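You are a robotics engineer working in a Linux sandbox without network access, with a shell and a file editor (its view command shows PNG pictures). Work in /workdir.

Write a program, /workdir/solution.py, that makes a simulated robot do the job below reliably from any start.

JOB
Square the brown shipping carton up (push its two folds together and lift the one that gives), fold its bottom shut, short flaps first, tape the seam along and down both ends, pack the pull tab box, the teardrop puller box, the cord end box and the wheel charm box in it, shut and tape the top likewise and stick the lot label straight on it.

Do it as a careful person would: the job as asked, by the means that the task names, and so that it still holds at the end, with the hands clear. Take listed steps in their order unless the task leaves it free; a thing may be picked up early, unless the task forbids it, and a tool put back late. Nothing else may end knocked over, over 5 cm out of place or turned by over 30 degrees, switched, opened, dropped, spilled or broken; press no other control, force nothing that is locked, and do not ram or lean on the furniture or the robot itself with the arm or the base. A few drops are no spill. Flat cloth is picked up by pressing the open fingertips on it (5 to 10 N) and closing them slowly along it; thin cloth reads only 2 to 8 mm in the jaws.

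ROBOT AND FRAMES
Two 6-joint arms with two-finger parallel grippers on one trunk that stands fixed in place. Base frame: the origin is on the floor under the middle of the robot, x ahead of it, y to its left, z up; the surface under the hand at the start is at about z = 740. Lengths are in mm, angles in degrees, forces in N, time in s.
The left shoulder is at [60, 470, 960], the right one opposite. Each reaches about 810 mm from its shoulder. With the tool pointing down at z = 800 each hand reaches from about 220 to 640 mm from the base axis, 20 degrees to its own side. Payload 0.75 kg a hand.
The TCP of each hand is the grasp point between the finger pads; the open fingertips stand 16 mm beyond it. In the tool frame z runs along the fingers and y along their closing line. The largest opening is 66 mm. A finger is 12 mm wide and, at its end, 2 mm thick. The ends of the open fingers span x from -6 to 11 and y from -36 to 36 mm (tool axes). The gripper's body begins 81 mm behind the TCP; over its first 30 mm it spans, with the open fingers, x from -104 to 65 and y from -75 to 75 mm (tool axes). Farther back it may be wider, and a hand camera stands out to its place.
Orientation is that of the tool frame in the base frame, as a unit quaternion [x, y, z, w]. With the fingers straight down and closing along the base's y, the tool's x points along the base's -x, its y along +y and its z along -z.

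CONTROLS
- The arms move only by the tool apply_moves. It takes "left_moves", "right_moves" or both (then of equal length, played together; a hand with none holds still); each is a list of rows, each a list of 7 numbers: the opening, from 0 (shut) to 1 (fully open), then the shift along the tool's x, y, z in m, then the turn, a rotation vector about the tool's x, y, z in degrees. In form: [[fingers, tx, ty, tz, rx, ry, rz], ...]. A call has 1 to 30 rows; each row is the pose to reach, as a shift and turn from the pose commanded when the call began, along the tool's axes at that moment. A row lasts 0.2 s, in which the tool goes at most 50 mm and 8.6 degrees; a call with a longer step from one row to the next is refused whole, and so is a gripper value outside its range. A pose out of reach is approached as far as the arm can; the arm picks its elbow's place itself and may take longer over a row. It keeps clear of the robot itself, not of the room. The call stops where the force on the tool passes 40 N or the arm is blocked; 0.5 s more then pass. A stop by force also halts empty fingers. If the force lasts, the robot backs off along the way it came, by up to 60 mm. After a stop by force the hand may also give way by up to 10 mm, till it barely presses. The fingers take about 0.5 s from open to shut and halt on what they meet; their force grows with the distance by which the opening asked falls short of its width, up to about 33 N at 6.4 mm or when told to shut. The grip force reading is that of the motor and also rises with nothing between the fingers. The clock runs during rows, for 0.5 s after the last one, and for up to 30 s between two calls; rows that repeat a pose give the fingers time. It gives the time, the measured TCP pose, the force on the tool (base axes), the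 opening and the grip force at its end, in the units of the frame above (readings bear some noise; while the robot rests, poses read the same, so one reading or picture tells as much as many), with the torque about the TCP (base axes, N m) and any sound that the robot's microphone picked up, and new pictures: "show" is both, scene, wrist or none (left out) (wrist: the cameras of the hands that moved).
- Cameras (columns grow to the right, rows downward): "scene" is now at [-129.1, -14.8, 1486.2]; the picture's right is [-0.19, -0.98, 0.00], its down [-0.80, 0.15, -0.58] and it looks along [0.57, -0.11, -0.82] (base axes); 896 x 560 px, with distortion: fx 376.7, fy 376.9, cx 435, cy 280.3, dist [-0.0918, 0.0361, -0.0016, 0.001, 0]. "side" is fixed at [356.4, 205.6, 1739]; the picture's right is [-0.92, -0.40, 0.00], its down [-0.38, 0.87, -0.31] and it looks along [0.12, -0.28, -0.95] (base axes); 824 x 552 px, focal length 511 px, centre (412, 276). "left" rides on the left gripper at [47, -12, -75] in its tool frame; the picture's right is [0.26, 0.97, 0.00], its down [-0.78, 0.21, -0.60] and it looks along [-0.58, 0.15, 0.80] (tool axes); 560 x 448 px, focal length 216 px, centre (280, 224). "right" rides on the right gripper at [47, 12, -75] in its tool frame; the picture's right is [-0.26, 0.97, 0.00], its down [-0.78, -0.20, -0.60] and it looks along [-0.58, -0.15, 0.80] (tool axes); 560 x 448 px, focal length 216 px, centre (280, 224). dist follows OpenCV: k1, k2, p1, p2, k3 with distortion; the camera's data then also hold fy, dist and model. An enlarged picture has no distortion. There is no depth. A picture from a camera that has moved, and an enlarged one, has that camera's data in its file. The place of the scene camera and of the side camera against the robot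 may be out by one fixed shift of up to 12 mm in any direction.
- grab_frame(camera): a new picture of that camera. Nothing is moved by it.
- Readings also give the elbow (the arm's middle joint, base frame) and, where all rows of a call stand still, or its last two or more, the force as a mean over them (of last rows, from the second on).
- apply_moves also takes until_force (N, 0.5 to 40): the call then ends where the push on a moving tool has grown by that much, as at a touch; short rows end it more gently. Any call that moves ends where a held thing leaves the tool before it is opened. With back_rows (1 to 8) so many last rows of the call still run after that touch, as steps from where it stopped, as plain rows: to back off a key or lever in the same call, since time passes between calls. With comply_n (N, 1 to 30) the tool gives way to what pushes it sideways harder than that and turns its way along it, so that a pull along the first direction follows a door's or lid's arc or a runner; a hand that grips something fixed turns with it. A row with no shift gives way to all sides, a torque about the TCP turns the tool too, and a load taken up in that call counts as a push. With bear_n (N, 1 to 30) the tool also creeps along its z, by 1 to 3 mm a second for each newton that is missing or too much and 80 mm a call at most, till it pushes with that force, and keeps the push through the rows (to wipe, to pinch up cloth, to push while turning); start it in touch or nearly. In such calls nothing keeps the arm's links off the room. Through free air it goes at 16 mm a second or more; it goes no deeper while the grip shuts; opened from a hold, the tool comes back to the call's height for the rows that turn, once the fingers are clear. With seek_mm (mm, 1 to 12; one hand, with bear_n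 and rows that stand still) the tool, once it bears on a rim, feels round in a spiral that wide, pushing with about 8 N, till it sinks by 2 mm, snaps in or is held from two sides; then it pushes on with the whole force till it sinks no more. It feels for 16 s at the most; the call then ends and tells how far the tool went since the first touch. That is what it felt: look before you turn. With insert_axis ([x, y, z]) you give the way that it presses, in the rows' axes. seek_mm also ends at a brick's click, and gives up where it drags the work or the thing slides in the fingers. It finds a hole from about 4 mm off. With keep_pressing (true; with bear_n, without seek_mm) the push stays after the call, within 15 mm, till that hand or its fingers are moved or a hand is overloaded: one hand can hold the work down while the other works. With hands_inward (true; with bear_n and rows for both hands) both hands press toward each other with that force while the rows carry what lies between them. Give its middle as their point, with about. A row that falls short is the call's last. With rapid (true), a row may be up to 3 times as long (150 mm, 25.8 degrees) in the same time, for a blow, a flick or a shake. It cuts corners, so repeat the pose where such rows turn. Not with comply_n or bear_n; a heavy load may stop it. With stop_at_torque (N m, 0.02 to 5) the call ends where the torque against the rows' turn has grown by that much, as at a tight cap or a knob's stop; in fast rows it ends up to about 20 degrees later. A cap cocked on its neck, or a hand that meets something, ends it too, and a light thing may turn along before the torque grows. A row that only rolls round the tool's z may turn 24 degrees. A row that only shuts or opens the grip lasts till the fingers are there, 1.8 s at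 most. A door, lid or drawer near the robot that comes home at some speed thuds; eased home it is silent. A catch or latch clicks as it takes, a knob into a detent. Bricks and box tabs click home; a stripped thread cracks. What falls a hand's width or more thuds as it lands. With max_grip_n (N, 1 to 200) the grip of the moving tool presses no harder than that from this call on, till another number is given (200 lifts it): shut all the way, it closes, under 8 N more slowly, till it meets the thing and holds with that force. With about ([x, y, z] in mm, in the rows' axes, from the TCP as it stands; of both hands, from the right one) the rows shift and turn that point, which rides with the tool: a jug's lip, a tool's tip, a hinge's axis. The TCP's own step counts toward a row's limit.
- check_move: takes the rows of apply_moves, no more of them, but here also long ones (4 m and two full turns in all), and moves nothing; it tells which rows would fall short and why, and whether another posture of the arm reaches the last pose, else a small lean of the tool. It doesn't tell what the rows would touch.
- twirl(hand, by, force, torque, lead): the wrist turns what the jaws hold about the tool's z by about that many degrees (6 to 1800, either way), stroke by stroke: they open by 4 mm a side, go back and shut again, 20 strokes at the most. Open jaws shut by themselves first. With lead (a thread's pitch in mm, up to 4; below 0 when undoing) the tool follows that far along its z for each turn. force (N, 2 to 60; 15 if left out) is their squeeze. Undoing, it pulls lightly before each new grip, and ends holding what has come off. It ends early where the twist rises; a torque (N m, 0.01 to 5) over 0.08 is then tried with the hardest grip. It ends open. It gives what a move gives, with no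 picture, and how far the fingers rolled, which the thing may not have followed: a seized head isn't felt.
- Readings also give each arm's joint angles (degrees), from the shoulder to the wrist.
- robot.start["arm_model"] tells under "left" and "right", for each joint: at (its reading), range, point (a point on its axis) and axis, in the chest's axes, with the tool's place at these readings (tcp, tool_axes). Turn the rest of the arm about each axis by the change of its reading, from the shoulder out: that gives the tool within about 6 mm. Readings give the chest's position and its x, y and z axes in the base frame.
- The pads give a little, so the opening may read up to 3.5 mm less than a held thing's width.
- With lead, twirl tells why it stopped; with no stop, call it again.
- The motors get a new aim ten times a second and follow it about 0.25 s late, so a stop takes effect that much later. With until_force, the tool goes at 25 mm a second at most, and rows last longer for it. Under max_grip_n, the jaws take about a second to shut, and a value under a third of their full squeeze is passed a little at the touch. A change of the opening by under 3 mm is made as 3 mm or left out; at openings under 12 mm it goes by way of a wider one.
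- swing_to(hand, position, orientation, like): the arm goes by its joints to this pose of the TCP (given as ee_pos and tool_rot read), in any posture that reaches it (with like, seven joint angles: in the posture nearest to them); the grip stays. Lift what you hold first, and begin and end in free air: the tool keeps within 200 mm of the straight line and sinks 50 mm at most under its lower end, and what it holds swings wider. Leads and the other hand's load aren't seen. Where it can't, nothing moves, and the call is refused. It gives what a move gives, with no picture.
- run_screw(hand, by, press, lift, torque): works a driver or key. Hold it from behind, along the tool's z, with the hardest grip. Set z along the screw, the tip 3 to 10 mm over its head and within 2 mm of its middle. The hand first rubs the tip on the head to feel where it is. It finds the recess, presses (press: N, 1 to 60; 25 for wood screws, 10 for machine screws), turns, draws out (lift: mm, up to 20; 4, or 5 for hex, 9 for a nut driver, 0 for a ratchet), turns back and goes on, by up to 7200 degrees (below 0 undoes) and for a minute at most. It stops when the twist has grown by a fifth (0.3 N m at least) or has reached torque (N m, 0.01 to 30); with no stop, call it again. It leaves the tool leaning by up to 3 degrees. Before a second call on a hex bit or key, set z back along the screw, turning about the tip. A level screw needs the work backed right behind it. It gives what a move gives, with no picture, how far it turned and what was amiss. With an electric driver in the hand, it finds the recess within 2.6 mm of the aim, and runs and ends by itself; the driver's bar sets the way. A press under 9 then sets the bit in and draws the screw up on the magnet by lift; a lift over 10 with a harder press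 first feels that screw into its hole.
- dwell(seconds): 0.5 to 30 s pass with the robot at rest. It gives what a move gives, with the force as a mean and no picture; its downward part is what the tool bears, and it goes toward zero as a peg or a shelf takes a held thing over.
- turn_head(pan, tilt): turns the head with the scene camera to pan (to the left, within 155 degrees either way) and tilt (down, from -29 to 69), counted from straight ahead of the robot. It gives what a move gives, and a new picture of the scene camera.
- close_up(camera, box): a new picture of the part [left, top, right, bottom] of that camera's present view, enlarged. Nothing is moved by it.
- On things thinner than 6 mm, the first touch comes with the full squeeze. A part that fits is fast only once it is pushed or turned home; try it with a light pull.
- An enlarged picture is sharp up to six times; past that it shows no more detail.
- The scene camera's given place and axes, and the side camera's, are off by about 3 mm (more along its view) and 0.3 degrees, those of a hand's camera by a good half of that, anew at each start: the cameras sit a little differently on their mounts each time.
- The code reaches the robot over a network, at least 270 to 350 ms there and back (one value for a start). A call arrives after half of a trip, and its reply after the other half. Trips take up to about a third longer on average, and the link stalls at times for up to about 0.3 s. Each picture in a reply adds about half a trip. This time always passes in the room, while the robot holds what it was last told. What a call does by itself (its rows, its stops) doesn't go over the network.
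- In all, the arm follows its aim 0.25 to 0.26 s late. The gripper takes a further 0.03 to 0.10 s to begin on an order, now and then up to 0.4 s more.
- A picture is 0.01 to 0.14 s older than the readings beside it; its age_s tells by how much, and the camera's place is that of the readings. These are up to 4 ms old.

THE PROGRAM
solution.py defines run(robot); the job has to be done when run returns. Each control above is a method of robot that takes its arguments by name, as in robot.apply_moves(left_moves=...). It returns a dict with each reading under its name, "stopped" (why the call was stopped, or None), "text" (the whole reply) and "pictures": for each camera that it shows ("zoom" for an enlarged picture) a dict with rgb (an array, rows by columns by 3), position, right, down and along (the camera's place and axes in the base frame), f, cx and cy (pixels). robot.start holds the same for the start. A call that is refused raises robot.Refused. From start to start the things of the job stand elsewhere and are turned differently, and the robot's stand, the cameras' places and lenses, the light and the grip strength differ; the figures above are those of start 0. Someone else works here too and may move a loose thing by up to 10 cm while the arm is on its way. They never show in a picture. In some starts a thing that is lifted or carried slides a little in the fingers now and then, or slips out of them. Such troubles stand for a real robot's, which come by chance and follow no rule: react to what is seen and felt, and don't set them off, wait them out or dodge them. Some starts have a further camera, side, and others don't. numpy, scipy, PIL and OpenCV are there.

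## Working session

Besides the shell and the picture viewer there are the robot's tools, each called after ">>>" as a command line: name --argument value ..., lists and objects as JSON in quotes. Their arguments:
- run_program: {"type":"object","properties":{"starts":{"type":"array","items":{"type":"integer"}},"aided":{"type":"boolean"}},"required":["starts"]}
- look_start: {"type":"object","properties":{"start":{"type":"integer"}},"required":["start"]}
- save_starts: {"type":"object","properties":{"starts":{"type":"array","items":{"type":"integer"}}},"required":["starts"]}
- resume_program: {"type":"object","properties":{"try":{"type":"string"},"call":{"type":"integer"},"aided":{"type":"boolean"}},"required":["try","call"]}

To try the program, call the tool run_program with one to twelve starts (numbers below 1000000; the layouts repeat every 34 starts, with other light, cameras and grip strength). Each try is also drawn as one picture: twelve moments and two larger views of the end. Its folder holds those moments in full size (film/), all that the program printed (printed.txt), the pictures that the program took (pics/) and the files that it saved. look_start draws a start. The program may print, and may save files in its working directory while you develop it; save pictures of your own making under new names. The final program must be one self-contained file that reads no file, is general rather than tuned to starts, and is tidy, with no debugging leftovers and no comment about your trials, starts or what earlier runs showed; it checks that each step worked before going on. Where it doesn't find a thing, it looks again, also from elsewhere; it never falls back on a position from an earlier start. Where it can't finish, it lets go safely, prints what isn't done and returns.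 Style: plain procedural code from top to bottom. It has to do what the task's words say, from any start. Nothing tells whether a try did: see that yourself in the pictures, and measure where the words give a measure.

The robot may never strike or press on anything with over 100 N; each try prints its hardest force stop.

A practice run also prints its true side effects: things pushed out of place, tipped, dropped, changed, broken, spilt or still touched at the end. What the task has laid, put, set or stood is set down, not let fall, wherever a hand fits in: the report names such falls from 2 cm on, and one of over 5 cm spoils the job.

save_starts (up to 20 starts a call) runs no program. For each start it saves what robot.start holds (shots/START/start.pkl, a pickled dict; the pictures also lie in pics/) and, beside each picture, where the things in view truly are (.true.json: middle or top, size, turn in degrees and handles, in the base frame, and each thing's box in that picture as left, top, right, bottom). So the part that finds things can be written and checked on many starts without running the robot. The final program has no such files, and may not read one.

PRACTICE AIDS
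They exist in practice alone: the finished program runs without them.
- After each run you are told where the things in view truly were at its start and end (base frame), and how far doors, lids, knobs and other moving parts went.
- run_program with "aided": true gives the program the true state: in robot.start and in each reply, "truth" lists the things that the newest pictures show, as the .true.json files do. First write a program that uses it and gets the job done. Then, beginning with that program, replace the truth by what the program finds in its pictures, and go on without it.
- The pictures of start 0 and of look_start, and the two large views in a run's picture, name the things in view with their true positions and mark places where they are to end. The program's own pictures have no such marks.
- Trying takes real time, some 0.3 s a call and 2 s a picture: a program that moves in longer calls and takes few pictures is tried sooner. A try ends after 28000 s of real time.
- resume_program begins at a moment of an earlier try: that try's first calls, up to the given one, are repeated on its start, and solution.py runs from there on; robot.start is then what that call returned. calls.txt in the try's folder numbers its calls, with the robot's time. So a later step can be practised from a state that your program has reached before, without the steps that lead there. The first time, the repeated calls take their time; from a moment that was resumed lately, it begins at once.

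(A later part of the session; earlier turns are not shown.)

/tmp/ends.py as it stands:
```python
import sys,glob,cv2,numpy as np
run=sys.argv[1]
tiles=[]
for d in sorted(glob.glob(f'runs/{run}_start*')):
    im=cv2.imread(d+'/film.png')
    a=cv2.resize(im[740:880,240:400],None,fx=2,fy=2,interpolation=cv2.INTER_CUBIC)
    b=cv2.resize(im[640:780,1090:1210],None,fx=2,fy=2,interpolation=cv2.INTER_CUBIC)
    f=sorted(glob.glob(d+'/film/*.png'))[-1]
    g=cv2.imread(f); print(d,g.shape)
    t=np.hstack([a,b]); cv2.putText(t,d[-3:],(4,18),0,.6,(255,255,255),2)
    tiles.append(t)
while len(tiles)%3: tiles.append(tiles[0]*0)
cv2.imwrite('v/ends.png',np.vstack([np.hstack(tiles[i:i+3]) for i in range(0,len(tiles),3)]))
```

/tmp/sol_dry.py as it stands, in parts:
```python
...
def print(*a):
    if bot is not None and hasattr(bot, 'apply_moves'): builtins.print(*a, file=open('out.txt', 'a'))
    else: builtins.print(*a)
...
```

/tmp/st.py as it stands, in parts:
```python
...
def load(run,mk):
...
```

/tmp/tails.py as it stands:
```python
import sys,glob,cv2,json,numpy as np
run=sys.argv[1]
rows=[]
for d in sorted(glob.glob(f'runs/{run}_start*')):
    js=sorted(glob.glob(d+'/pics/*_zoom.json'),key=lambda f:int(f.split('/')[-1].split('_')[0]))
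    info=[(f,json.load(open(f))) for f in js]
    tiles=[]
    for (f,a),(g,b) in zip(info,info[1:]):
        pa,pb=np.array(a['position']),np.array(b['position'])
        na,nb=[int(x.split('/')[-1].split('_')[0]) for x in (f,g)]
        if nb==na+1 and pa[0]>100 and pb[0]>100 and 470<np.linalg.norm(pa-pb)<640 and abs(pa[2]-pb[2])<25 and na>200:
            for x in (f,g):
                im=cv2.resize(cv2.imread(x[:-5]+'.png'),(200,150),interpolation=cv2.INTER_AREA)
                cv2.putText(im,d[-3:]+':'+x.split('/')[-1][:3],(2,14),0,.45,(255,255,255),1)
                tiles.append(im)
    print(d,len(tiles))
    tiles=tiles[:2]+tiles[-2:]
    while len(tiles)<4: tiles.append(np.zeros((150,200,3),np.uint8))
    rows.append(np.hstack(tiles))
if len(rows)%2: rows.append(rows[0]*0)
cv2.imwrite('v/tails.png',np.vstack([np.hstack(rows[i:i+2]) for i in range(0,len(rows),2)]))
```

>>> run_program --starts '[137,138,145,146,147,148,149,150,151,152,153,154]'

```text
start 137: the program ran to its end; ended at 1456 s after 716 calls; force stops 0; side effects: none; picture: runs/113_start137/film.png
truly, at the start (base frame, mm): brown shipping carton middle [424.0, -117.0, 742.0], turned -65.0 degrees; pull tab box middle [371.0, 111.0, 757.0], turned 29.0 degrees; brown shipping carton inside top [388.0, -134.0, 818.0], turned -65.0 degrees; teardrop puller box middle [426.0, 251.0, 757.0], turned 34.0 degrees; cord end box middle [487.0, 95.0, 757.0], turned 179.0 degrees; wheel charm box middle [551.0, 195.0, 757.0], turned 112.0 degrees; lot label middle [654.0, 119.0, 815.0], turned -78.0 degrees; brown shipping carton left bottom flap middle [337.0, -119.0, 748.0], turned to 0.0 degrees (shut 90.0, open 0.0); brown shipping carton left wall middle [409.0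, -85.0, 748.0], turned to 2.0 degrees (shut 90.0, open 0.0); brown shipping carton front bottom flap middle [348.0, -152.0, 742.0], turned to 0.0 degrees (shut 90.0, open 0.0); brown shipping carton left top flap middle [482.0, -51.0, 748.0], turned to 0.0 degrees (shut 90.0, open 0.0); brown shipping carton front top flap middle [500.0, -81.0, 742.0], turned to 0.0 degrees (shut 90.0, open 0.0); brown shipping carton back bottom flap middle [413.0, -288.0, 751.0], turned to 0.0 degrees (shut 90.0, open 0.0); brown shipping carton back wall middle [488.0, -252.0, 751.0], turned to 178.0 degrees (shut 90.0, open 0.0); brown shipping carton back top flap middle [564.0, -216.0, 751.0], turned to 0.0 degrees (shut 90.0, open 0.0)
truly, at the end (base frame, mm): brown shipping carton middle [462.0, -106.0, 787.0], turned -83.0 degrees; pull tab box middle [383.0, -46.0, 764.0], turned 4.0 degrees; brown shipping carton inside top [385.0, -115.0, 748.0], turned -83.0 degrees; teardrop puller box middle [387.0, -111.0, 760.0], turned 4.0 degrees; cord end box middle [377.0, -44.0, 798.0], turned -176.0 degrees; wheel charm box middle [387.0, -113.0, 794.0], turned -176.0 degrees; lot label middle [416.0, -108.0, 835.0], turned -173.0 degrees; red tape gun middle [493.0, -505.0, 769.0], turned 21.0 degrees; brown shipping carton right wall middle [398.0, -223.0, 787.0], turned to 92.3 degrees (shut 90.0, open 0.0); brown shipping carton right top flap middle [395.0, -185.0, 829.0], turned to 89.9 degrees (shut 90.0, open 0.0)
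truly, parts that move: brown shipping carton left bottom flap turns from 90 (shut) to 0 (open) degrees: 0 at the start, 0 to 91.5 on the way, 89.7 at the end; brown shipping carton left wall turns from 90 (shut) to 0 (open) degrees: 2 at the start, 2 to 135 on the way, 92.3 at the end; brown shipping carton front bottom flap turns from 90 (shut) to 0 (open) degrees: 0 at the start, -2 to 90.3 on the way, 90 at the end; brown shipping carton left top flap turns from 90 (shut) to 0 (open) degrees: 0 at the start, 0 to 90 on the way, 89.9 at the end; brown shipping carton front top flap turns from 90 (shut) to 0 (open) degrees: 0 at the start, -0.8 to 90.3 on the way, 90.2 at the end; brown shipping carton back bottom flap turns from 90 (shut) to 0 (open) degrees: 0 at the start, -7 to 90.3 on the way, 90 at the end; brown shipping carton back wall turns from 90 (shut) to 0 (open) degrees: 178 at the start, 45 to 178 on the way, 87.7 at the end; brown shipping carton back top flap turns from 90 (shut) to 0 (open) degrees: 0 at the start, -4.2 to 90.3 on the way, 90 at the end
Trying again, as the carton does not look as it should.
The carton is packed, taped and labelled.

start 138: the program ran to its end; ended at 1499 s after 724 calls; force stops 0; side effects: none; picture: runs/113_start138/film.png
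truly, at the start (base frame, mm): brown shipping carton middle [468.0, -109.0, 742.0], turned -87.0 degrees; pull tab box middle [315.0, 72.0, 757.0], turned -138.0 degrees; brown shipping carton inside top [428.0, -111.0, 818.0], turned -87.0 degrees; teardrop puller box middle [348.0, 219.0, 757.0], turned 128.0 degrees; cord end box middle [469.0, 131.0, 757.0], turned 65.0 degrees; wheel charm box middle [507.0, 257.0, 757.0], turned 115.0 degrees; lot label middle [592.0, 98.0, 815.0], turned -74.0 degrees; brown shipping carton left bottom flap middle [386.0, -78.0, 748.0], turned to 0.0 degrees (shut 90.0, open 0.0); brown shipping carton front bottom flap middle [384.0, -113.0, 742.0], turned to 0.0 degrees (shut 90.0, open 0.0); brown shipping carton left wall middle [466.0, -73.0, 748.0], turned to 2.0 degrees (shut 90.0, open 0.0); label feeder middle [617.0, 105.0, 777.0], turned -74.0 degrees; brown shipping carton back bottom flap middle [393.0, -263.0, 751.0], turned to 0.0 degrees (shut 90.0, open 0.0); brown shipping carton left top flap middle [546.0, -69.0, 748.0], turned to 0.0 degrees (shut 90.0, open 0.0); brown shipping carton back wall middle [476.0, -258.0, 751.0], turned to 178.0 degrees (shut 90.0, open 0.0); brown shipping carton front top flap middle [552.0, -104.0, 742.0], turned to 0.0 degrees (shut 90.0, open 0.0); brown shipping carton back top flap middle [560.0, -253.0, 751.0], turned to 0.0 degrees (shut 90.0, open 0.0)
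truly, at the end (base frame, mm): brown shipping carton middle [458.0, -100.0, 787.0], turned -83.0 degrees; pull tab box middle [374.0, -47.0, 764.0], turned 4.0 degrees; brown shipping carton inside top [382.0, -109.0, 748.0], turned -83.0 degrees; teardrop puller box middle [385.0, -113.0, 760.0], turned -176.0 degrees; cord end box middle [371.0, -44.0, 798.0], turned 4.0 degrees; wheel charm box middle [380.0, -111.0, 794.0], turned -176.0 degrees; lot label middle [414.0, -108.0, 835.0], turned -174.0 degrees; red tape gun middle [465.0, -448.0, 769.0], turned 16.0 degrees; brown shipping carton right wall middle [396.0, -219.0, 787.0], turned to 90.8 degrees (shut 90.0, open 0.0); brown shipping carton right top flap middle [392.0, -181.0, 829.0], turned to 89.9 degrees (shut 90.0, open 0.0)
truly, parts that move: brown shipping carton left bottom flap turns from 90 (shut) to 0 (open) degrees: 0 at the start, 0 to 90.4 on the way, 89.7 at the end; brown shipping carton front bottom flap turns from 90 (shut) to 0 (open) degrees: 0 at the start, -0.5 to 90.3 on the way, 90 at the end; brown shipping carton left wall turns from 90 (shut) to 0 (open) degrees: 2 at the start, 2 to 135 on the way, 90.8 at the end; brown shipping carton back bottom flap turns from 90 (shut) to 0 (open) degrees: 0 at the start, -7.7 to 90.3 on the way, 90 at the end; brown shipping carton left top flap turns from 90 (shut) to 0 (open) degrees: 0 at the start, 0 to 92 on the way, 89.9 at the end; brown shipping carton back wall turns from 90 (shut) to 0 (open) degrees: 178 at the start, 45 to 178 on the way, 89.2 at the end; brown shipping carton front top flap turns from 90 (shut) to 0 (open) degrees: 0 at the start, -0.9 to 90.3 on the way, 90.2 at the end; brown shipping carton back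 top flap turns from 90 (shut) to 0 (open) degrees: 0 at the start, -1.5 to 90.3 on the way, 90 at the end
Trying again, as the cord end box slipped out of the hand.
Trying again, as there is no room to grip the teardrop puller box.
The carton is packed, taped and labelled.

start 145: the program ran to its end; ended at 1168 s after 572 calls; force stops 0; side effects: none; picture: runs/113_start145/film.png
truly, at the start (base frame, mm): brown shipping carton middle [414.0, -77.0, 742.0], turned -72.0 degrees; pull tab box middle [322.0, 144.0, 757.0], turned -37.0 degrees; brown shipping carton inside top [376.0, -90.0, 818.0], turned -72.0 degrees; teardrop puller box middle [300.0, 264.0, 757.0], turned -175.0 degrees; cord end box middle [518.0, 163.0, 757.0], turned 101.0 degrees; wheel charm box middle [463.0, 288.0, 757.0], turned 156.0 degrees; lot label middle [604.0, 215.0, 815.0], turned -90.0 degrees; brown shipping carton left bottom flap middle [327.0, -69.0, 748.0], turned to 0.0 degrees (shut 90.0, open 0.0); brown shipping carton left wall middle [403.0, -44.0, 748.0], turned to 2.0 degrees (shut 90.0, open 0.0); brown shipping carton front bottom flap middle [334.0, -104.0, 742.0], turned to 0.0 degrees (shut 90.0, open 0.0); brown shipping carton left top flap middle [479.0, -19.0, 748.0], turned to 0.0 degrees (shut 90.0, open 0.0); brown shipping carton front top flap middle [493.0, -51.0, 742.0], turned to 0.0 degrees (shut 90.0, open 0.0); brown shipping carton back bottom flap middle [381.0, -246.0, 751.0], turned to 0.0 degrees (shut 90.0, open 0.0); brown shipping carton back wall middle [461.0, -220.0, 751.0], turned to 178.0 degrees (shut 90.0, open 0.0); brown shipping carton back top flap middle [540.0, -193.0, 751.0], turned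 to 0.0 degrees (shut 90.0, open 0.0); red tape gun middle [470.0, -390.0, 769.0], turned 4.0 degrees
truly, at the end (base frame, mm): brown shipping carton middle [451.0, -61.0, 787.0], turned -69.0 degrees; pull tab box middle [359.0, -31.0, 764.0], turned 25.0 degrees; brown shipping carton inside top [380.0, -89.0, 748.0], turned -69.0 degrees; teardrop puller box middle [385.0, -91.0, 760.0], turned -158.0 degrees; cord end box middle [357.0, -29.0, 798.0], turned -159.0 degrees; wheel charm box middle [381.0, -91.0, 794.0], turned -159.0 degrees; lot label middle [410.0, -86.0, 835.0], turned -158.0 degrees; red tape gun middle [481.0, -388.0, 769.0], turned 4.0 degrees
truly, parts that move: brown shipping carton left bottom flap turns from 90 (shut) to 0 (open) degrees: 0 at the start, -0.5 to 90.7 on the way, 89.7 at the end; brown shipping carton left wall turns from 90 (shut) to 0 (open) degrees: 2 at the start, 2 to 134.5 on the way, 88.3 at the end; brown shipping carton front bottom flap turns from 90 (shut) to 0 (open) degrees: 0 at the start, -1.6 to 90.3 on the way, 90 at the end; brown shipping carton left top flap turns from 90 (shut) to 0 (open) degrees: 0 at the start, 0 to 90 on the way, 89.9 at the end; brown shipping carton front top flap turns from 90 (shut) to 0 (open) degrees: 0 at the start, 0 to 90.3 on the way, 90.3 at the end; brown shipping carton back bottom flap turns from 90 (shut) to 0 (open) degrees: 0 at the start, -7.7 to 90.3 on the way, 90 at the end; brown shipping carton back wall turns from 90 (shut) to 0 (open) degrees: 178 at the start, 45.4 to 178 on the way, 91.7 at the end; brown shipping carton back top flap turns from 90 (shut) to 0 (open) degrees: 0 at the start, -2.6 to 90.3 on the way, 90.1 at the end
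The carton is packed, taped and labelled.

start 146: the program ran to its end; ended at 1399 s after 672 calls; force stops 0; side effects: none; picture: runs/113_start146/film.png
truly, at the start (base frame, mm): brown shipping carton middle [524.0, -180.0, 742.0], turned -85.0 degrees; pull tab box middle [407.0, 35.0, 757.0], turned -114.0 degrees; brown shipping carton inside top [484.0, -183.0, 818.0], turned -85.0 degrees; teardrop puller box middle [388.0, 191.0, 757.0], turned 48.0 degrees; cord end box middle [549.0, 47.0, 757.0], turned -13.0 degrees; wheel charm box middle [547.0, 144.0, 757.0], turned 179.0 degrees; lot label middle [654.0, 115.0, 815.0], turned -90.0 degrees; brown shipping carton left bottom flap middle [441.0, -152.0, 748.0], turned to 0.0 degrees (shut 90.0, open 0.0); brown shipping carton front bottom flap middle [440.0, -187.0, 742.0], turned to 0.0 degrees (shut 90.0, open 0.0); brown shipping carton back bottom flap middle [453.0, -337.0, 751.0], turned to 0.0 degrees (shut 90.0, open 0.0); brown shipping carton left wall middle [521.0, -145.0, 748.0], turned to 2.0 degrees (shut 90.0, open 0.0); label feeder middle [680.0, 115.0, 777.0], turned -90.0 degrees; brown shipping carton right bottom flap middle [460.0, -371.0, 744.0], turned to -0.0 degrees (shut 90.0, open 0.0); brown shipping carton back wall middle [537.0, -329.0, 751.0], turned to 178.0 degrees (shut 90.0, open 0.0); brown shipping carton left top flap middle [601.0, -138.0, 748.0], turned to 0.0 degrees (shut 90.0, open 0.0); brown shipping carton front top flap middle [607.0, -173.0, 742.0], turned to 0.0 degrees (shut 90.0, open 0.0)
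truly, at the end (base frame, mm): brown shipping carton middle [314.0, -122.0, 861.0], turned -68.0 degrees; pull tab box middle [473.0, 291.0, 757.0], turned -90.0 degrees; brown shipping carton inside top [385.0, -93.0, 901.0], turned -68.0 degrees; teardrop puller box middle [311.0, 288.0, 757.0], turned 90.0 degrees; cord end box middle [556.0, 296.0, 757.0], turned -89.0 degrees; wheel charm box middle [391.0, 292.0, 757.0], turned 90.0 degrees; lot label middle [654.0, 115.0, 815.0], turned -90.0 degrees; red tape gun middle [489.0, -541.0, 769.0], turned 11.0 degrees; brown shipping carton right wall middle [427.0, -197.0, 861.0], turned to 90.3 degrees (shut 90.0, open 0.0); brown shipping carton right bottom flap middle [412.0, -161.0, 903.0], turned to 90.0 degrees (shut 90.0, open 0.0); brown shipping carton front bottom flap middle [349.0, -108.0, 907.0], turned to 90.2 degrees (shut 90.0, open 0.0)
truly, parts that move: brown shipping carton left bottom flap turns from 90 (shut) to 0 (open) degrees: 0 at the start, 0 to 90 on the way, 90 at the end; brown shipping carton front bottom flap turns from 90 (shut) to 0 (open) degrees: 0 at the start, -2.9 to 90.3 on the way, 90.2 at the end; brown shipping carton back bottom flap turns from 90 (shut) to 0 (open) degrees: 0 at the start, -7.9 to 90.3 on the way, 90.3 at the end; brown shipping carton left wall turns from 90 (shut) to 0 (open) degrees: 2 at the start, 2 to 133.5 on the way, 90.3 at the end; brown shipping carton right bottom flap turns from 90 (shut) to 0 (open) degrees: -0 at the start, -0.7 to 143.6 on the way, 90 at the end; brown shipping carton back wall turns from 90 (shut) to 0 (open) degrees: 178 at the start, 46.1 to 178 on the way, 89.7 at the end; brown shipping carton left top flap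 turns from 90 (shut) to 0 (open) degrees: 0 at the start, -0.2 to 0 on the way, -0.2 at the end; brown shipping carton front top flap turns from 90 (shut) to 0 (open) degrees: 0 at the start, -9.6 to 1.3 on the way, 0.1 at the end
Trying again, as the tape did not stick on an end wall.
Trying again, as the tape does not cover the seam.
Trying again, as the tape does not cover the seam.
Trying again, as an end wall was not felt.
Stopped, as the tape does not cover the seam. Not done: tape its bottom, pack the boxes, shut its top, tape its top, stick the label on.

start 147: the program ran to its end; ended at 1309 s after 634 calls; force stops 0; side effects: none; picture: runs/113_start147/film.png
truly, at the start (base frame, mm): pull tab box middle [371.0, 36.0, 757.0], turned 45.0 degrees; brown shipping carton inside top [476.0, -147.0, 818.0], turned -97.0 degrees; teardrop puller box middle [345.0, 174.0, 757.0], turned 10.0 degrees; cord end box middle [490.0, 25.0, 757.0], turned 3.0 degrees; wheel charm box middle [503.0, 170.0, 757.0], turned 22.0 degrees; lot label middle [638.0, 75.0, 815.0], turned -81.0 degrees; brown shipping carton left bottom flap middle [441.0, -107.0, 748.0], turned to 0.0 degrees (shut 90.0, open 0.0); brown shipping carton front bottom flap middle [433.0, -142.0, 742.0], turned to 0.0 degrees (shut 90.0, open 0.0); brown shipping carton left wall middle [520.0, -117.0, 748.0], turned to 2.0 degrees (shut 90.0, open 0.0); brown shipping carton back bottom flap middle [414.0, -291.0, 751.0], turned to 0.0 degrees (shut 90.0, open 0.0); label feeder middle [663.0, 79.0, 777.0], turned -81.0 degrees; brown shipping carton back wall middle [497.0, -301.0, 751.0], turned to 178.0 degrees (shut 90.0, open 0.0); brown shipping carton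 left top flap middle [599.0, -127.0, 748.0], turned to 0.0 degrees (shut 90.0, open 0.0); brown shipping carton front top flap middle [599.0, -163.0, 742.0], turned to 0.0 degrees (shut 90.0, open 0.0); brown shipping carton back top flap middle [580.0, -311.0, 751.0], turned to 0.0 degrees (shut 90.0, open 0.0)
truly, at the end (base frame, mm): brown shipping carton middle [465.0, -115.0, 787.0], turned -84.0 degrees; pull tab box middle [385.0, -60.0, 764.0], turned -173.0 degrees; teardrop puller box middle [393.0, -125.0, 760.0], turned 6.0 degrees; cord end box middle [384.0, -58.0, 798.0], turned 5.0 degrees; wheel charm box middle [391.0, -126.0, 794.0], turned 5.0 degrees; lot label middle [419.0, -122.0, 835.0], turned -174.0 degrees; red tape gun middle [509.0, -500.0, 769.0], turned 2.0 degrees; brown shipping carton right wall middle [400.0, -234.0, 787.0], turned to 89.5 degrees (shut 90.0, open 0.0); brown shipping carton right top flap middle [396.0, -196.0, 829.0], turned to 89.9 degrees (shut 90.0, open 0.0)
truly, parts that move: brown shipping carton left bottom flap turns from 90 (shut) to 0 (open) degrees: 0 at the start, 0 to 90 on the way, 89.7 at the end; brown shipping carton front bottom flap turns from 90 (shut) to 0 (open) degrees: 0 at the start, -0.2 to 90.3 on the way, 90 at the end; brown shipping carton left wall turns from 90 (shut) to 0 (open) degrees: 2 at the start, 2 to 135 on the way, 89.5 at the end; brown shipping carton back bottom flap turns from 90 (shut) to 0 (open) degrees: 0 at the start, -8.7 to 90.3 on the way, 90 at the end; brown shipping carton back wall turns from 90 (shut) to 0 (open) degrees: 178 at the start, 45 to 178 on the way, 90.5 at the end; brown shipping carton left top flap turns from 90 (shut) to 0 (open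) degrees: 0 at the start, 0 to 90.5 on the way, 89.9 at the end; brown shipping carton front top flap turns from 90 (shut) to 0 (open) degrees: 0 at the start, -1.5 to 90.3 on the way, 90.2 at the end; brown shipping carton back top flap turns from 90 (shut) to 0 (open) degrees: 0 at the start, -2.3 to 90.3 on the way, 89.9 at the end
The carton is packed, taped and labelled.

start 148: the program ran to its end; ended at 1246 s after 573 calls; force stops 0; side effects: none; picture: runs/113_start148/film.png
truly, at the start (base frame, mm): brown shipping carton middle [486.0, -132.0, 742.0], turned -116.0 degrees; pull tab box middle [364.0, 106.0, 757.0], turned 28.0 degrees; brown shipping carton inside top [450.0, -115.0, 818.0], turned -116.0 degrees; teardrop puller box middle [399.0, 221.0, 757.0], turned -42.0 degrees; cord end box middle [513.0, 79.0, 757.0], turned 103.0 degrees; wheel charm box middle [497.0, 215.0, 757.0], turned 95.0 degrees; lot label middle [645.0, 171.0, 815.0], turned -101.0 degrees; brown shipping carton front bottom flap middle [410.0, -96.0, 742.0], turned to 0.0 degrees (shut 90.0, open 0.0); brown shipping carton left bottom flap middle [429.0, -66.0, 748.0], turned to 0.0 degrees (shut 90.0, open 0.0); brown shipping carton back bottom flap middle [345.0, -231.0, 751.0], turned to 0.0 degrees (shut 90.0, open 0.0); brown shipping carton right bottom flap middle [333.0, -264.0, 744.0], turned to -0.0 degrees (shut 90.0, open 0.0); brown shipping carton left wall middle [501.0, -101.0, 748.0], turned to 2.0 degrees (shut 90.0, open 0.0); brown shipping carton back wall middle [420.0, -267.0, 751.0], turned to 178.0 degrees (shut 90.0, open 0.0); label feeder middle [670.0, 166.0, 777.0], turned -101.0 degrees; brown shipping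 carton left top flap middle [573.0, -135.0, 748.0], turned to 0.0 degrees (shut 90.0, open 0.0); brown shipping carton front top flap middle [561.0, -169.0, 742.0], turned to 0.0 degrees (shut 90.0, open 0.0)
truly, at the end (base frame, mm): brown shipping carton middle [458.0, -63.0, 787.0], turned -69.0 degrees; pull tab box middle [365.0, -30.0, 764.0], turned 20.0 degrees; brown shipping carton inside top [386.0, -91.0, 748.0], turned -69.0 degrees; teardrop puller box middle [390.0, -92.0, 760.0], turned 18.0 degrees; cord end box middle [362.0, -31.0, 798.0], turned -162.0 degrees; wheel charm box middle [389.0, -93.0, 794.0], turned -163.0 degrees; lot label middle [418.0, -80.0, 835.0], turned -159.0 degrees; red tape gun middle [516.0, -533.0, 769.0], turned -7.0 degrees
truly, parts that move: brown shipping carton front bottom flap turns from 90 (shut) to 0 (open) degrees: 0 at the start, -2.3 to 90.3 on the way, 90 at the end; brown shipping carton left bottom flap turns from 90 (shut) to 0 (open) degrees: 0 at the start, -0.5 to 90.5 on the way, 89.7 at the end; brown shipping carton back bottom flap turns from 90 (shut) to 0 (open) degrees: 0 at the start, -8.6 to 90.3 on the way, 90 at the end; brown shipping carton right bottom flap turns from 90 (shut) to 0 (open) degrees: -0 at the start, -0.1 to 149.5 on the way, 89.7 at the end; brown shipping carton left wall turns from 90 (shut) to 0 (open) degrees: 2 at the start, 2 to 133.7 on the way, 91.1 at the end; brown shipping carton back wall turns from 90 (shut) to 0 (open) degrees: 178 at the start, 46.3 to 178 on the way, 88.9 at the end; brown shipping carton left top flap turns from 90 (shut) to 0 (open) degrees: 0 at the start, 0 to 92.7 on the way, 89.9 at the end; brown shipping carton front top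 flap turns from 90 (shut) to 0 (open) degrees: 0 at the start, 0 to 90.3 on the way, 90.2 at the end
The carton is packed, taped and labelled.

start 149: the program ran to its end; ended at 1542 s after 660 calls; force stops 1, the hardest at 40 N; side effects: none; picture: runs/113_start149/film.png
truly, at the start (base frame, mm): brown shipping carton middle [470.0, -90.0, 742.0], turned -90.0 degrees; pull tab box middle [385.0, 95.0, 757.0], turned -46.0 degrees; brown shipping carton inside top [430.0, -90.0, 818.0], turned -90.0 degrees; teardrop puller box middle [341.0, 233.0, 757.0], turned 49.0 degrees; cord end box middle [520.0, 128.0, 757.0], turned 124.0 degrees; wheel charm box middle [510.0, 220.0, 757.0], turned 2.0 degrees; lot label middle [654.0, 165.0, 815.0], turned -90.0 degrees; brown shipping carton left bottom flap middle [390.0, -55.0, 748.0], turned to 0.0 degrees (shut 90.0, open 0.0); brown shipping carton front bottom flap middle [386.0, -90.0, 742.0], turned to 0.0 degrees (shut 90.0, open 0.0); brown shipping carton left wall middle [470.0, -55.0, 748.0], turned to 2.0 degrees (shut 90.0, open 0.0); brown shipping carton back bottom flap middle [386.0, -240.0, 751.0], turned to 0.0 degrees (shut 90.0, open 0.0); brown shipping carton back wall middle [470.0, -240.0, 751.0], turned to 178.0 degrees (shut 90.0, open 0.0); brown shipping carton left top flap middle [550.0, -55.0, 748.0], turned to 0.0 degrees (shut 90.0, open 0.0); brown shipping carton front top flap middle [554.0, -90.0, 742.0], turned to 0.0 degrees (shut 90.0, open 0.0); label feeder middle [680.0, 165.0, 777.0], turned -90.0 degrees; brown shipping carton back top flap middle [554.0, -240.0, 751.0], turned to 0.0 degrees (shut 90.0, open 0.0)
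truly, at the end (base frame, mm): brown shipping carton middle [455.0, -70.0, 787.0], turned -70.0 degrees; pull tab box middle [360.0, -36.0, 764.0], turned 19.0 degrees; brown shipping carton inside top [382.0, -96.0, 748.0], turned -70.0 degrees; teardrop puller box middle [384.0, -96.0, 760.0], turned -164.0 degrees; cord end box middle [358.0, -34.0, 798.0], turned -164.0 degrees; wheel charm box middle [385.0, -95.0, 794.0], turned 15.0 degrees; lot label middle [409.0, -86.0, 835.0], turned -159.0 degrees; red tape gun middle [504.0, -490.0, 769.0], turned 11.0 degrees
truly, parts that move: brown shipping carton left bottom flap turns from 90 (shut) to 0 (open) degrees: 0 at the start, 0 to 91.5 on the way, 89.7 at the end; brown shipping carton front bottom flap turns from 90 (shut) to 0 (open) degrees: 0 at the start, -2.7 to 90.3 on the way, 90 at the end; brown shipping carton left wall turns from 90 (shut) to 0 (open) degrees: 2 at the start, 2 to 134.5 on the way, 92.2 at the end; brown shipping carton back bottom flap turns from 90 (shut) to 0 (open) degrees: 0 at the start, -8.4 to 90.3 on the way, 90 at the end; brown shipping carton back wall turns from 90 (shut) to 0 (open) degrees: 178 at the start, 45.5 to 178 on the way, 87.8 at the end; brown shipping carton left top flap turns from 90 (shut) to 0 (open) degrees: 0 at the start, 0 to 90 on the way, 89.9 at the end; brown shipping carton front top flap turns from 90 (shut) to 0 (open) degrees: 0 at the start, -1.6 to 90.3 on the way, 90.2 at the end; brown shipping carton back top flap turns from 90 (shut) to 0 (open) degrees: 0 at the start, -3.8 to 90.3 on the way, 90.1 at the end
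Trying again, as the left fingers slipped off the carton.
The carton is packed, taped and labelled.

start 150: the program ran to its end; ended at 1315 s after 637 calls; force stops 0; side effects: none; picture: runs/113_start150/film.png
truly, at the start (base frame, mm): pull tab box middle [385.0, 60.0, 757.0], turned 3.0 degrees; brown shipping carton inside top [430.0, -140.0, 818.0], turned -90.0 degrees; teardrop puller box middle [352.0, 154.0, 757.0], turned 46.0 degrees; cord end box middle [494.0, 36.0, 757.0], turned -54.0 degrees; wheel charm box middle [534.0, 161.0, 757.0], turned 47.0 degrees; lot label middle [654.0, 115.0, 815.0], turned -90.0 degrees; brown shipping carton left bottom flap middle [390.0, -105.0, 748.0], turned to 0.0 degrees (shut 90.0, open 0.0); brown shipping carton front bottom flap middle [386.0, -140.0, 742.0], turned to 0.0 degrees (shut 90.0, open 0.0); brown shipping carton back bottom flap middle [386.0, -290.0, 751.0], turned to 0.0 degrees (shut 90.0, open 0.0); brown shipping carton left wall middle [470.0, -105.0, 748.0], turned to 2.0 degrees (shut 90.0, open 0.0); brown shipping carton back wall middle [470.0, -290.0, 751.0], turned to 178.0 degrees (shut 90.0, open 0.0); brown shipping carton left top flap middle [550.0, -105.0, 748.0], turned to 0.0 degrees (shut 90.0, open 0.0); brown shipping carton front top flap middle [554.0, -140.0, 742.0], turned to 0.0 degrees (shut 90.0, open 0.0); brown shipping carton back top flap middle [554.0, -290.0, 751.0], turned to 0.0 degrees (shut 90.0, open 0.0)
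truly, at the end (base frame, mm): brown shipping carton middle [455.0, -62.0, 787.0], turned -70.0 degrees; pull tab box middle [370.0, -32.0, 764.0], turned 19.0 degrees; brown shipping carton inside top [383.0, -88.0, 748.0], turned -70.0 degrees; teardrop puller box middle [391.0, -95.0, 760.0], turned -159.0 degrees; cord end box middle [364.0, -31.0, 798.0], turned 18.0 degrees; wheel charm box middle [385.0, -94.0, 794.0], turned -159.0 degrees; lot label middle [417.0, -85.0, 835.0], turned -160.0 degrees; red tape gun middle [519.0, -536.0, 769.0], turned 11.0 degrees
truly, parts that move: brown shipping carton left bottom flap turns from 90 (shut) to 0 (open) degrees: 0 at the start, 0 to 90 on the way, 89.7 at the end; brown shipping carton front bottom flap turns from 90 (shut) to 0 (open) degrees: 0 at the start, -0.3 to 90.3 on the way, 90 at the end; brown shipping carton back bottom flap turns from 90 (shut) to 0 (open) degrees: 0 at the start, -9.3 to 90.3 on the way, 90 at the end; brown shipping carton left wall turns from 90 (shut) to 0 (open) degrees: 2 at the start, 2 to 134.8 on the way, 87.4 at the end; brown shipping carton back wall turns from 90 (shut) to 0 (open) degrees: 178 at the start, 45.2 to 178 on the way, 92.6 at the end; brown shipping carton left top flap turns from 90 (shut) to 0 (open) degrees: 0 at the start, 0 to 93 on the way, 90 at the end; brown shipping carton front top flap turns from 90 (shut) to 0 (open) degrees: 0 at the start, -1.4 to 90.4 on the way, 90.3 at the end; brown shipping carton back top flap turns from 90 (shut) to 0 (open) degrees: 0 at the start, -1.6 to 90.3 on the way, 90 at the end
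Trying again, as the wheel charm box slipped out of the hand.
The carton is packed, taped and labelled.

start 151: the program ran to its end; ended at 1456 s after 678 calls; force stops 0; side effects: none; picture: runs/113_start151/film.png
truly, at the start (base frame, mm): pull tab box middle [480.0, 93.0, 757.0], turned 41.0 degrees; brown shipping carton inside top [469.0, -139.0, 818.0], turned -89.0 degrees; teardrop puller box middle [401.0, 250.0, 757.0], turned 9.0 degrees; cord end box middle [600.0, 81.0, 757.0], turned 79.0 degrees; wheel charm box middle [598.0, 253.0, 757.0], turned -102.0 degrees; lot label middle [704.0, 158.0, 815.0], turned -89.0 degrees; brown shipping carton left bottom flap middle [429.0, -105.0, 748.0], turned to 0.0 degrees (shut 90.0, open 0.0); brown shipping carton front bottom flap middle [425.0, -140.0, 742.0], turned to 0.0 degrees (shut 90.0, open 0.0); brown shipping carton back bottom flap middle [428.0, -290.0, 751.0], turned to 0.0 degrees (shut 90.0, open 0.0); brown shipping carton left wall middle [508.0, -103.0, 748.0], turned to 2.0 degrees (shut 90.0, open 0.0); brown shipping carton right bottom flap middle [433.0, -325.0, 744.0], turned to -0.0 degrees (shut 90.0, open 0.0); brown shipping carton back wall middle [512.0, -288.0, 751.0], turned to 178.0 degrees (shut 90.0, open 0.0); brown shipping carton left top flap middle [588.0, -102.0, 748.0], turned to 0.0 degrees (shut 90.0, open 0.0); brown shipping carton front top flap middle [593.0, -137.0, 742.0], turned to 0.0 degrees (shut 90.0, open 0.0); brown shipping carton back top flap middle [596.0, -287.0, 751.0], turned to 0.0 degrees (shut 90.0, open 0.0)
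truly, at the end (base frame, mm): brown shipping carton middle [478.0, -61.0, 787.0], turned -68.0 degrees; pull tab box middle [386.0, -29.0, 764.0], turned 20.0 degrees; brown shipping carton inside top [407.0, -90.0, 748.0], turned -68.0 degrees; teardrop puller box middle [411.0, -88.0, 760.0], turned 18.0 degrees; cord end box middle [384.0, -29.0, 798.0], turned -161.0 degrees; wheel charm box middle [409.0, -92.0, 794.0], turned 18.0 degrees; lot label middle [434.0, -78.0, 835.0], turned -158.0 degrees; red tape gun middle [559.0, -533.0, 769.0], turned 5.0 degrees
truly, parts that move: brown shipping carton left bottom flap turns from 90 (shut) to 0 (open) degrees: 0 at the start, 0 to 90 on the way, 89.7 at the end; brown shipping carton front bottom flap turns from 90 (shut) to 0 (open) degrees: 0 at the start, -2.2 to 90.3 on the way, 90 at the end; brown shipping carton back bottom flap turns from 90 (shut) to 0 (open) degrees: 0 at the start, -7.2 to 90.3 on the way, 90 at the end; brown shipping carton left wall turns from 90 (shut) to 0 (open) degrees: 2 at the start, 2 to 135 on the way, 92.2 at the end; brown shipping carton right bottom flap turns from 90 (shut) to 0 (open) degrees: -0 at the start, -1.2 to 147.2 on the way, 89.7 at the end; brown shipping carton back wall turns from 90 (shut) to 0 (open) degrees: 178 at the start, 45 to 178 on the way, 87.8 at the end; brown shipping carton left top flap turns from 90 (shut) to 0 (open) degrees: 0 at the start, -0.1 to 92.2 on the way, 89.9 at the end; brown shipping carton front top flap turns from 90 (shut) to 0 (open) degrees: 0 at the start, -1.4 to 90.3 on the way, 90.2 at the end
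Trying again, as the left fingers slipped off the carton.
Trying again, as there is no room to grip the cord end box.
The carton is packed, taped and labelled.

start 152: the program ran to its end; ended at 1359 s after 637 calls; force stops 0; side effects: none; picture: runs/113_start152/film.png
truly, at the start (base frame, mm): pull tab box middle [372.0, 25.0, 757.0], turned 162.0 degrees; brown shipping carton inside top [430.0, -140.0, 818.0], turned -90.0 degrees; teardrop puller box middle [332.0, 159.0, 757.0], turned 81.0 degrees; cord end box middle [510.0, 60.0, 757.0], turned -2.0 degrees; wheel charm box middle [492.0, 174.0, 757.0], turned 81.0 degrees; lot label middle [654.0, 115.0, 815.0], turned -90.0 degrees; brown shipping carton left bottom flap middle [390.0, -105.0, 748.0], turned to 0.0 degrees (shut 90.0, open 0.0); brown shipping carton front bottom flap middle [386.0, -140.0, 742.0], turned to 0.0 degrees (shut 90.0, open 0.0); brown shipping carton left wall middle [470.0, -105.0, 748.0], turned to 2.0 degrees (shut 90.0, open 0.0); brown shipping carton back bottom flap middle [386.0, -290.0, 751.0], turned to 0.0 degrees (shut 90.0, open 0.0); brown shipping carton left top flap middle [550.0, -105.0, 748.0], turned to 0.0 degrees (shut 90.0, open 0.0); brown shipping carton back wall middle [470.0, -290.0, 751.0], turned to 178.0 degrees (shut 90.0, open 0.0); brown shipping carton front top flap middle [554.0, -140.0, 742.0], turned to 0.0 degrees (shut 90.0, open 0.0); brown shipping carton back top flap middle [554.0, -290.0, 751.0], turned to 0.0 degrees (shut 90.0, open 0.0); label feeder middle [680.0, 115.0, 777.0], turned -90.0 degrees
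truly, at the end (base frame, mm): brown shipping carton middle [467.0, -98.0, 787.0], turned -84.0 degrees; pull tab box middle [387.0, -44.0, 764.0], turned -175.0 degrees; brown shipping carton inside top [391.0, -106.0, 748.0], turned -84.0 degrees; teardrop puller box middle [394.0, -111.0, 760.0], turned -177.0 degrees; cord end box middle [384.0, -42.0, 798.0], turned 3.0 degrees; wheel charm box middle [393.0, -109.0, 794.0], turned -177.0 degrees; lot label middle [423.0, -109.0, 835.0], turned -173.0 degrees; red tape gun middle [514.0, -536.0, 769.0], turned 12.0 degrees; brown shipping carton right wall middle [402.0, -216.0, 787.0], turned to 90.3 degrees (shut 90.0, open 0.0); brown shipping carton right top flap middle [399.0, -178.0, 829.0], turned to 89.9 degrees (shut 90.0, open 0.0)
truly, parts that move: brown shipping carton left bottom flap turns from 90 (shut) to 0 (open) degrees: 0 at the start, 0 to 90 on the way, 89.7 at the end; brown shipping carton front bottom flap turns from 90 (shut) to 0 (open) degrees: 0 at the start, -2.2 to 90.3 on the way, 90 at the end; brown shipping carton left wall turns from 90 (shut) to 0 (open) degrees: 2 at the start, 2 to 135 on the way, 90.3 at the end; brown shipping carton back bottom flap turns from 90 (shut) to 0 (open) degrees: 0 at the start, -8.1 to 90.3 on the way, 90 at the end; brown shipping carton left top flap turns from 90 (shut) to 0 (open) degrees: 0 at the start, 0 to 91.7 on the way, 89.9 at the end; brown shipping carton back wall turns from 90 (shut) to 0 (open) degrees: 178 at the start, 45 to 178 on the way, 89.7 at the end; brown shipping carton front top flap turns from 90 (shut) to 0 (open) degrees: 0 at the start, -0.8 to 90.3 on the way, 90.2 at the end; brown shipping carton back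 top flap turns from 90 (shut) to 0 (open) degrees: 0 at the start, -2.5 to 90.3 on the way, 90.1 at the end
Trying again, as the teardrop puller box slipped out of the hand.
The carton is packed, taped and labelled.

start 153: the program ran to its end; ended at 1250 s after 604 calls; force stops 0; side effects: none; picture: runs/113_start153/film.png
truly, at the start (base frame, mm): brown shipping carton middle [365.0, -105.0, 742.0], turned -75.0 degrees; pull tab box middle [339.0, 91.0, 757.0], turned 100.0 degrees; brown shipping carton inside top [326.0, -115.0, 818.0], turned -75.0 degrees; teardrop puller box middle [372.0, 254.0, 757.0], turned 49.0 degrees; cord end box middle [478.0, 93.0, 757.0], turned 54.0 degrees; wheel charm box middle [492.0, 211.0, 757.0], turned -85.0 degrees; lot label middle [598.0, 158.0, 815.0], turned -79.0 degrees; brown shipping carton left bottom flap middle [278.0, -91.0, 748.0], turned to 0.0 degrees (shut 90.0, open 0.0); brown shipping carton left wall middle [356.0, -71.0, 748.0], turned to 2.0 degrees (shut 90.0, open 0.0); brown shipping carton front bottom flap middle [284.0, -126.0, 742.0], turned to 0.0 degrees (shut 90.0, open 0.0); brown shipping carton left top flap middle [433.0, -50.0, 748.0], turned to 0.0 degrees (shut 90.0, open 0.0); brown shipping carton front top flap middle [446.0, -83.0, 742.0], turned to 0.0 degrees (shut 90.0, open 0.0); brown shipping carton back bottom flap middle [322.0, -271.0, 751.0], turned to 0.0 degrees (shut 90.0, open 0.0); brown shipping carton back wall middle [403.0, -249.0, 751.0], turned to 178.0 degrees (shut 90.0, open 0.0); brown shipping carton back top flap middle [484.0, -228.0, 751.0], turned to 0.0 degrees (shut 90.0, open 0.0); label feeder middle [624.0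, 162.0, 777.0], turned -79.0 degrees
truly, at the end (base frame, mm): brown shipping carton middle [452.0, -67.0, 787.0], turned -69.0 degrees; pull tab box middle [362.0, -30.0, 764.0], turned -162.0 degrees; brown shipping carton inside top [380.0, -94.0, 748.0], turned -69.0 degrees; teardrop puller box middle [381.0, -91.0, 760.0], turned 18.0 degrees; cord end box middle [357.0, -32.0, 798.0], turned 18.0 degrees; wheel charm box middle [382.0, -93.0, 794.0], turned 18.0 degrees; lot label middle [410.0, -91.0, 835.0], turned -158.0 degrees; red tape gun middle [474.0, -485.0, 769.0], turned 6.0 degrees
truly, parts that move: brown shipping carton left bottom flap turns from 90 (shut) to 0 (open) degrees: 0 at the start, -1.4 to 90 on the way, 89.7 at the end; brown shipping carton left wall turns from 90 (shut) to 0 (open) degrees: 2 at the start, 2 to 135 on the way, 90.5 at the end; brown shipping carton front bottom flap turns from 90 (shut) to 0 (open) degrees: 0 at the start, -1.4 to 90.3 on the way, 90 at the end; brown shipping carton left top flap turns from 90 (shut) to 0 (open) degrees: 0 at the start, 0 to 90 on the way, 90 at the end; brown shipping carton front top flap turns from 90 (shut) to 0 (open) degrees: 0 at the start, -0.2 to 90.3 on the way, 90.3 at the end; brown shipping carton back bottom flap turns from 90 (shut) to 0 (open) degrees: 0 at the start, -7 to 90.3 on the way, 90 at the end; brown shipping carton back wall turns from 90 (shut) to 0 (open) degrees: 178 at the start, 45 to 178 on the way, 89.5 at the end; brown shipping carton back top flap turns from 90 (shut) to 0 (open) degrees: 0 at the start, -1.8 to 90.3 on the way, 90.1 at the end
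The carton is packed, taped and labelled.

start 154: the program ran to its end; ended at 1239 s after 594 calls; force stops 0; side effects: none; picture: runs/113_start154/film.png
truly, at the start (base frame, mm): brown shipping carton middle [427.0, -208.0, 742.0], turned -84.0 degrees; pull tab box middle [321.0, -7.0, 757.0], turned -153.0 degrees; brown shipping carton inside top [388.0, -212.0, 818.0], turned -84.0 degrees; teardrop puller box middle [328.0, 124.0, 757.0], turned -145.0 degrees; cord end box middle [439.0, 42.0, 757.0], turned -83.0 degrees; wheel charm box middle [476.0, 146.0, 757.0], turned 169.0 degrees; lot label middle [596.0, 21.0, 815.0], turned -82.0 degrees; brown shipping carton left bottom flap middle [344.0, -181.0, 748.0], turned to 0.0 degrees (shut 90.0, open 0.0); brown shipping carton front bottom flap middle [344.0, -217.0, 742.0], turned to 0.0 degrees (shut 90.0, open 0.0); brown shipping carton left wall middle [423.0, -173.0, 748.0], turned to 2.0 degrees (shut 90.0, open 0.0); brown shipping carton left top flap middle [503.0, -164.0, 748.0], turned to 0.0 degrees (shut 90.0, open 0.0); brown shipping carton front top flap middle [510.0, -199.0, 742.0], turned to 0.0 degrees (shut 90.0, open 0.0); brown shipping carton back bottom flap middle [359.0, -366.0, 751.0], turned to 0.0 degrees (shut 90.0, open 0.0); label feeder middle [622.0, 25.0, 777.0], turned -82.0 degrees; brown shipping carton back wall middle [443.0, -357.0, 751.0], turned to 178.0 degrees (shut 90.0, open 0.0); brown shipping carton back top flap middle [526.0, -348.0, 751.0], turned to 0.0 degrees (shut 90.0, open 0.0)
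truly, at the end (base frame, mm): brown shipping carton middle [466.0, -166.0, 787.0], turned -86.0 degrees; pull tab box middle [390.0, -112.0, 764.0], turned 6.0 degrees; brown shipping carton inside top [389.0, -171.0, 748.0], turned -86.0 degrees; teardrop puller box middle [395.0, -177.0, 760.0], turned -175.0 degrees; cord end box middle [386.0, -109.0, 798.0], turned 5.0 degrees; wheel charm box middle [391.0, -177.0, 794.0], turned -175.0 degrees; lot label middle [420.0, -172.0, 835.0], turned -175.0 degrees; red tape gun middle [442.0, -591.0, 769.0], turned 22.0 degrees; brown shipping carton right top flap middle [393.0, -248.0, 829.0], turned to 89.9 degrees (shut 90.0, open 0.0); brown shipping carton right wall middle [398.0, -286.0, 787.0], turned to 87.4 degrees (shut 90.0, open 0.0); brown shipping carton back top flap middle [351.0, -181.0, 833.0], turned to 90.0 degrees (shut 90.0, open 0.0); brown shipping carton back wall middle [313.0, -184.0, 787.0], turned to 92.6 degrees (shut 90.0, open 0.0)
truly, parts that move: brown shipping carton left bottom flap turns from 90 (shut) to 0 (open) degrees: 0 at the start, 0 to 90 on the way, 89.7 at the end; brown shipping carton front bottom flap turns from 90 (shut) to 0 (open) degrees: 0 at the start, -1.1 to 90.3 on the way, 90 at the end; brown shipping carton left wall turns from 90 (shut) to 0 (open) degrees: 2 at the start, 2 to 135 on the way, 87.4 at the end; brown shipping carton left top flap turns from 90 (shut) to 0 (open) degrees: 0 at the start, 0 to 90 on the way, 89.9 at the end; brown shipping carton front top flap turns from 90 (shut) to 0 (open) degrees: 0 at the start, -0.2 to 90.3 on the way, 90.2 at the end; brown shipping carton back bottom flap turns from 90 (shut) to 0 (open) degrees: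 0 at the start, -9 to 90.3 on the way, 90 at the end; brown shipping carton back wall turns from 90 (shut) to 0 (open) degrees: 178 at the start, 45 to 178 on the way, 92.6 at the end; brown shipping carton back top flap turns from 90 (shut) to 0 (open) degrees: 0 at the start, -1.6 to 90.3 on the way, 90 at the end
The carton is packed, taped and labelled.
```

```bash
cd /workdir && python3 /tmp/ends.py 113 >/dev/null; python3 /tmp/tails.py 113 | tr '\n' ' '; python3 - <<'E'
import glob,json,numpy as np
for f in sorted(glob.glob('/workdir/runs/113_start146/pics/*_zoom.json'),key=lambda f:int(f.split('/')[-1].split('_')[0])):
    n=int(f.split('/')[-1].split('_')[0])
    if n>300:
        j=json.load(open(f)); print(n,'S' if j['position'][0]<0 else 'H',end='  ')
E
```

```text
runs/113_start137 4 runs/113_start138 4 runs/113_start145 4 runs/113_start146 0 runs/113_start147 4 runs/113_start148 4 runs/113_start149 4 runs/113_start150 4 runs/113_start151 4 runs/113_start152 4 runs/113_start153 4 runs/113_start154 4 306 S  307 S  308 S  314 S  315 S  323 S  326 S  332 S  333 S  334 S  335 S  338 H  344 H  345 S  348 H  364 H  389 H  396 S  402 S  407 S  408 S  409 S  410 S  413 H  422 H  423 S  425 H  441 H  470 H  477 S  478 S  481 S  484 S  490 S  491 S  492 S  493 S  496 H  502 H  503 S  505 H  521 H  550 H  557 S  558 S  561 S  565 S  570 S  571 S  572 S  573 S  576 H  582 H  583 S  585 H  602 H  628 H  635 S  640 S  641 S  649 S  653 S  658 S  659 S  660 S  661 S  664 H  671 H  672 S  674 H  691 H  720 H  728 S  729 S  
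```

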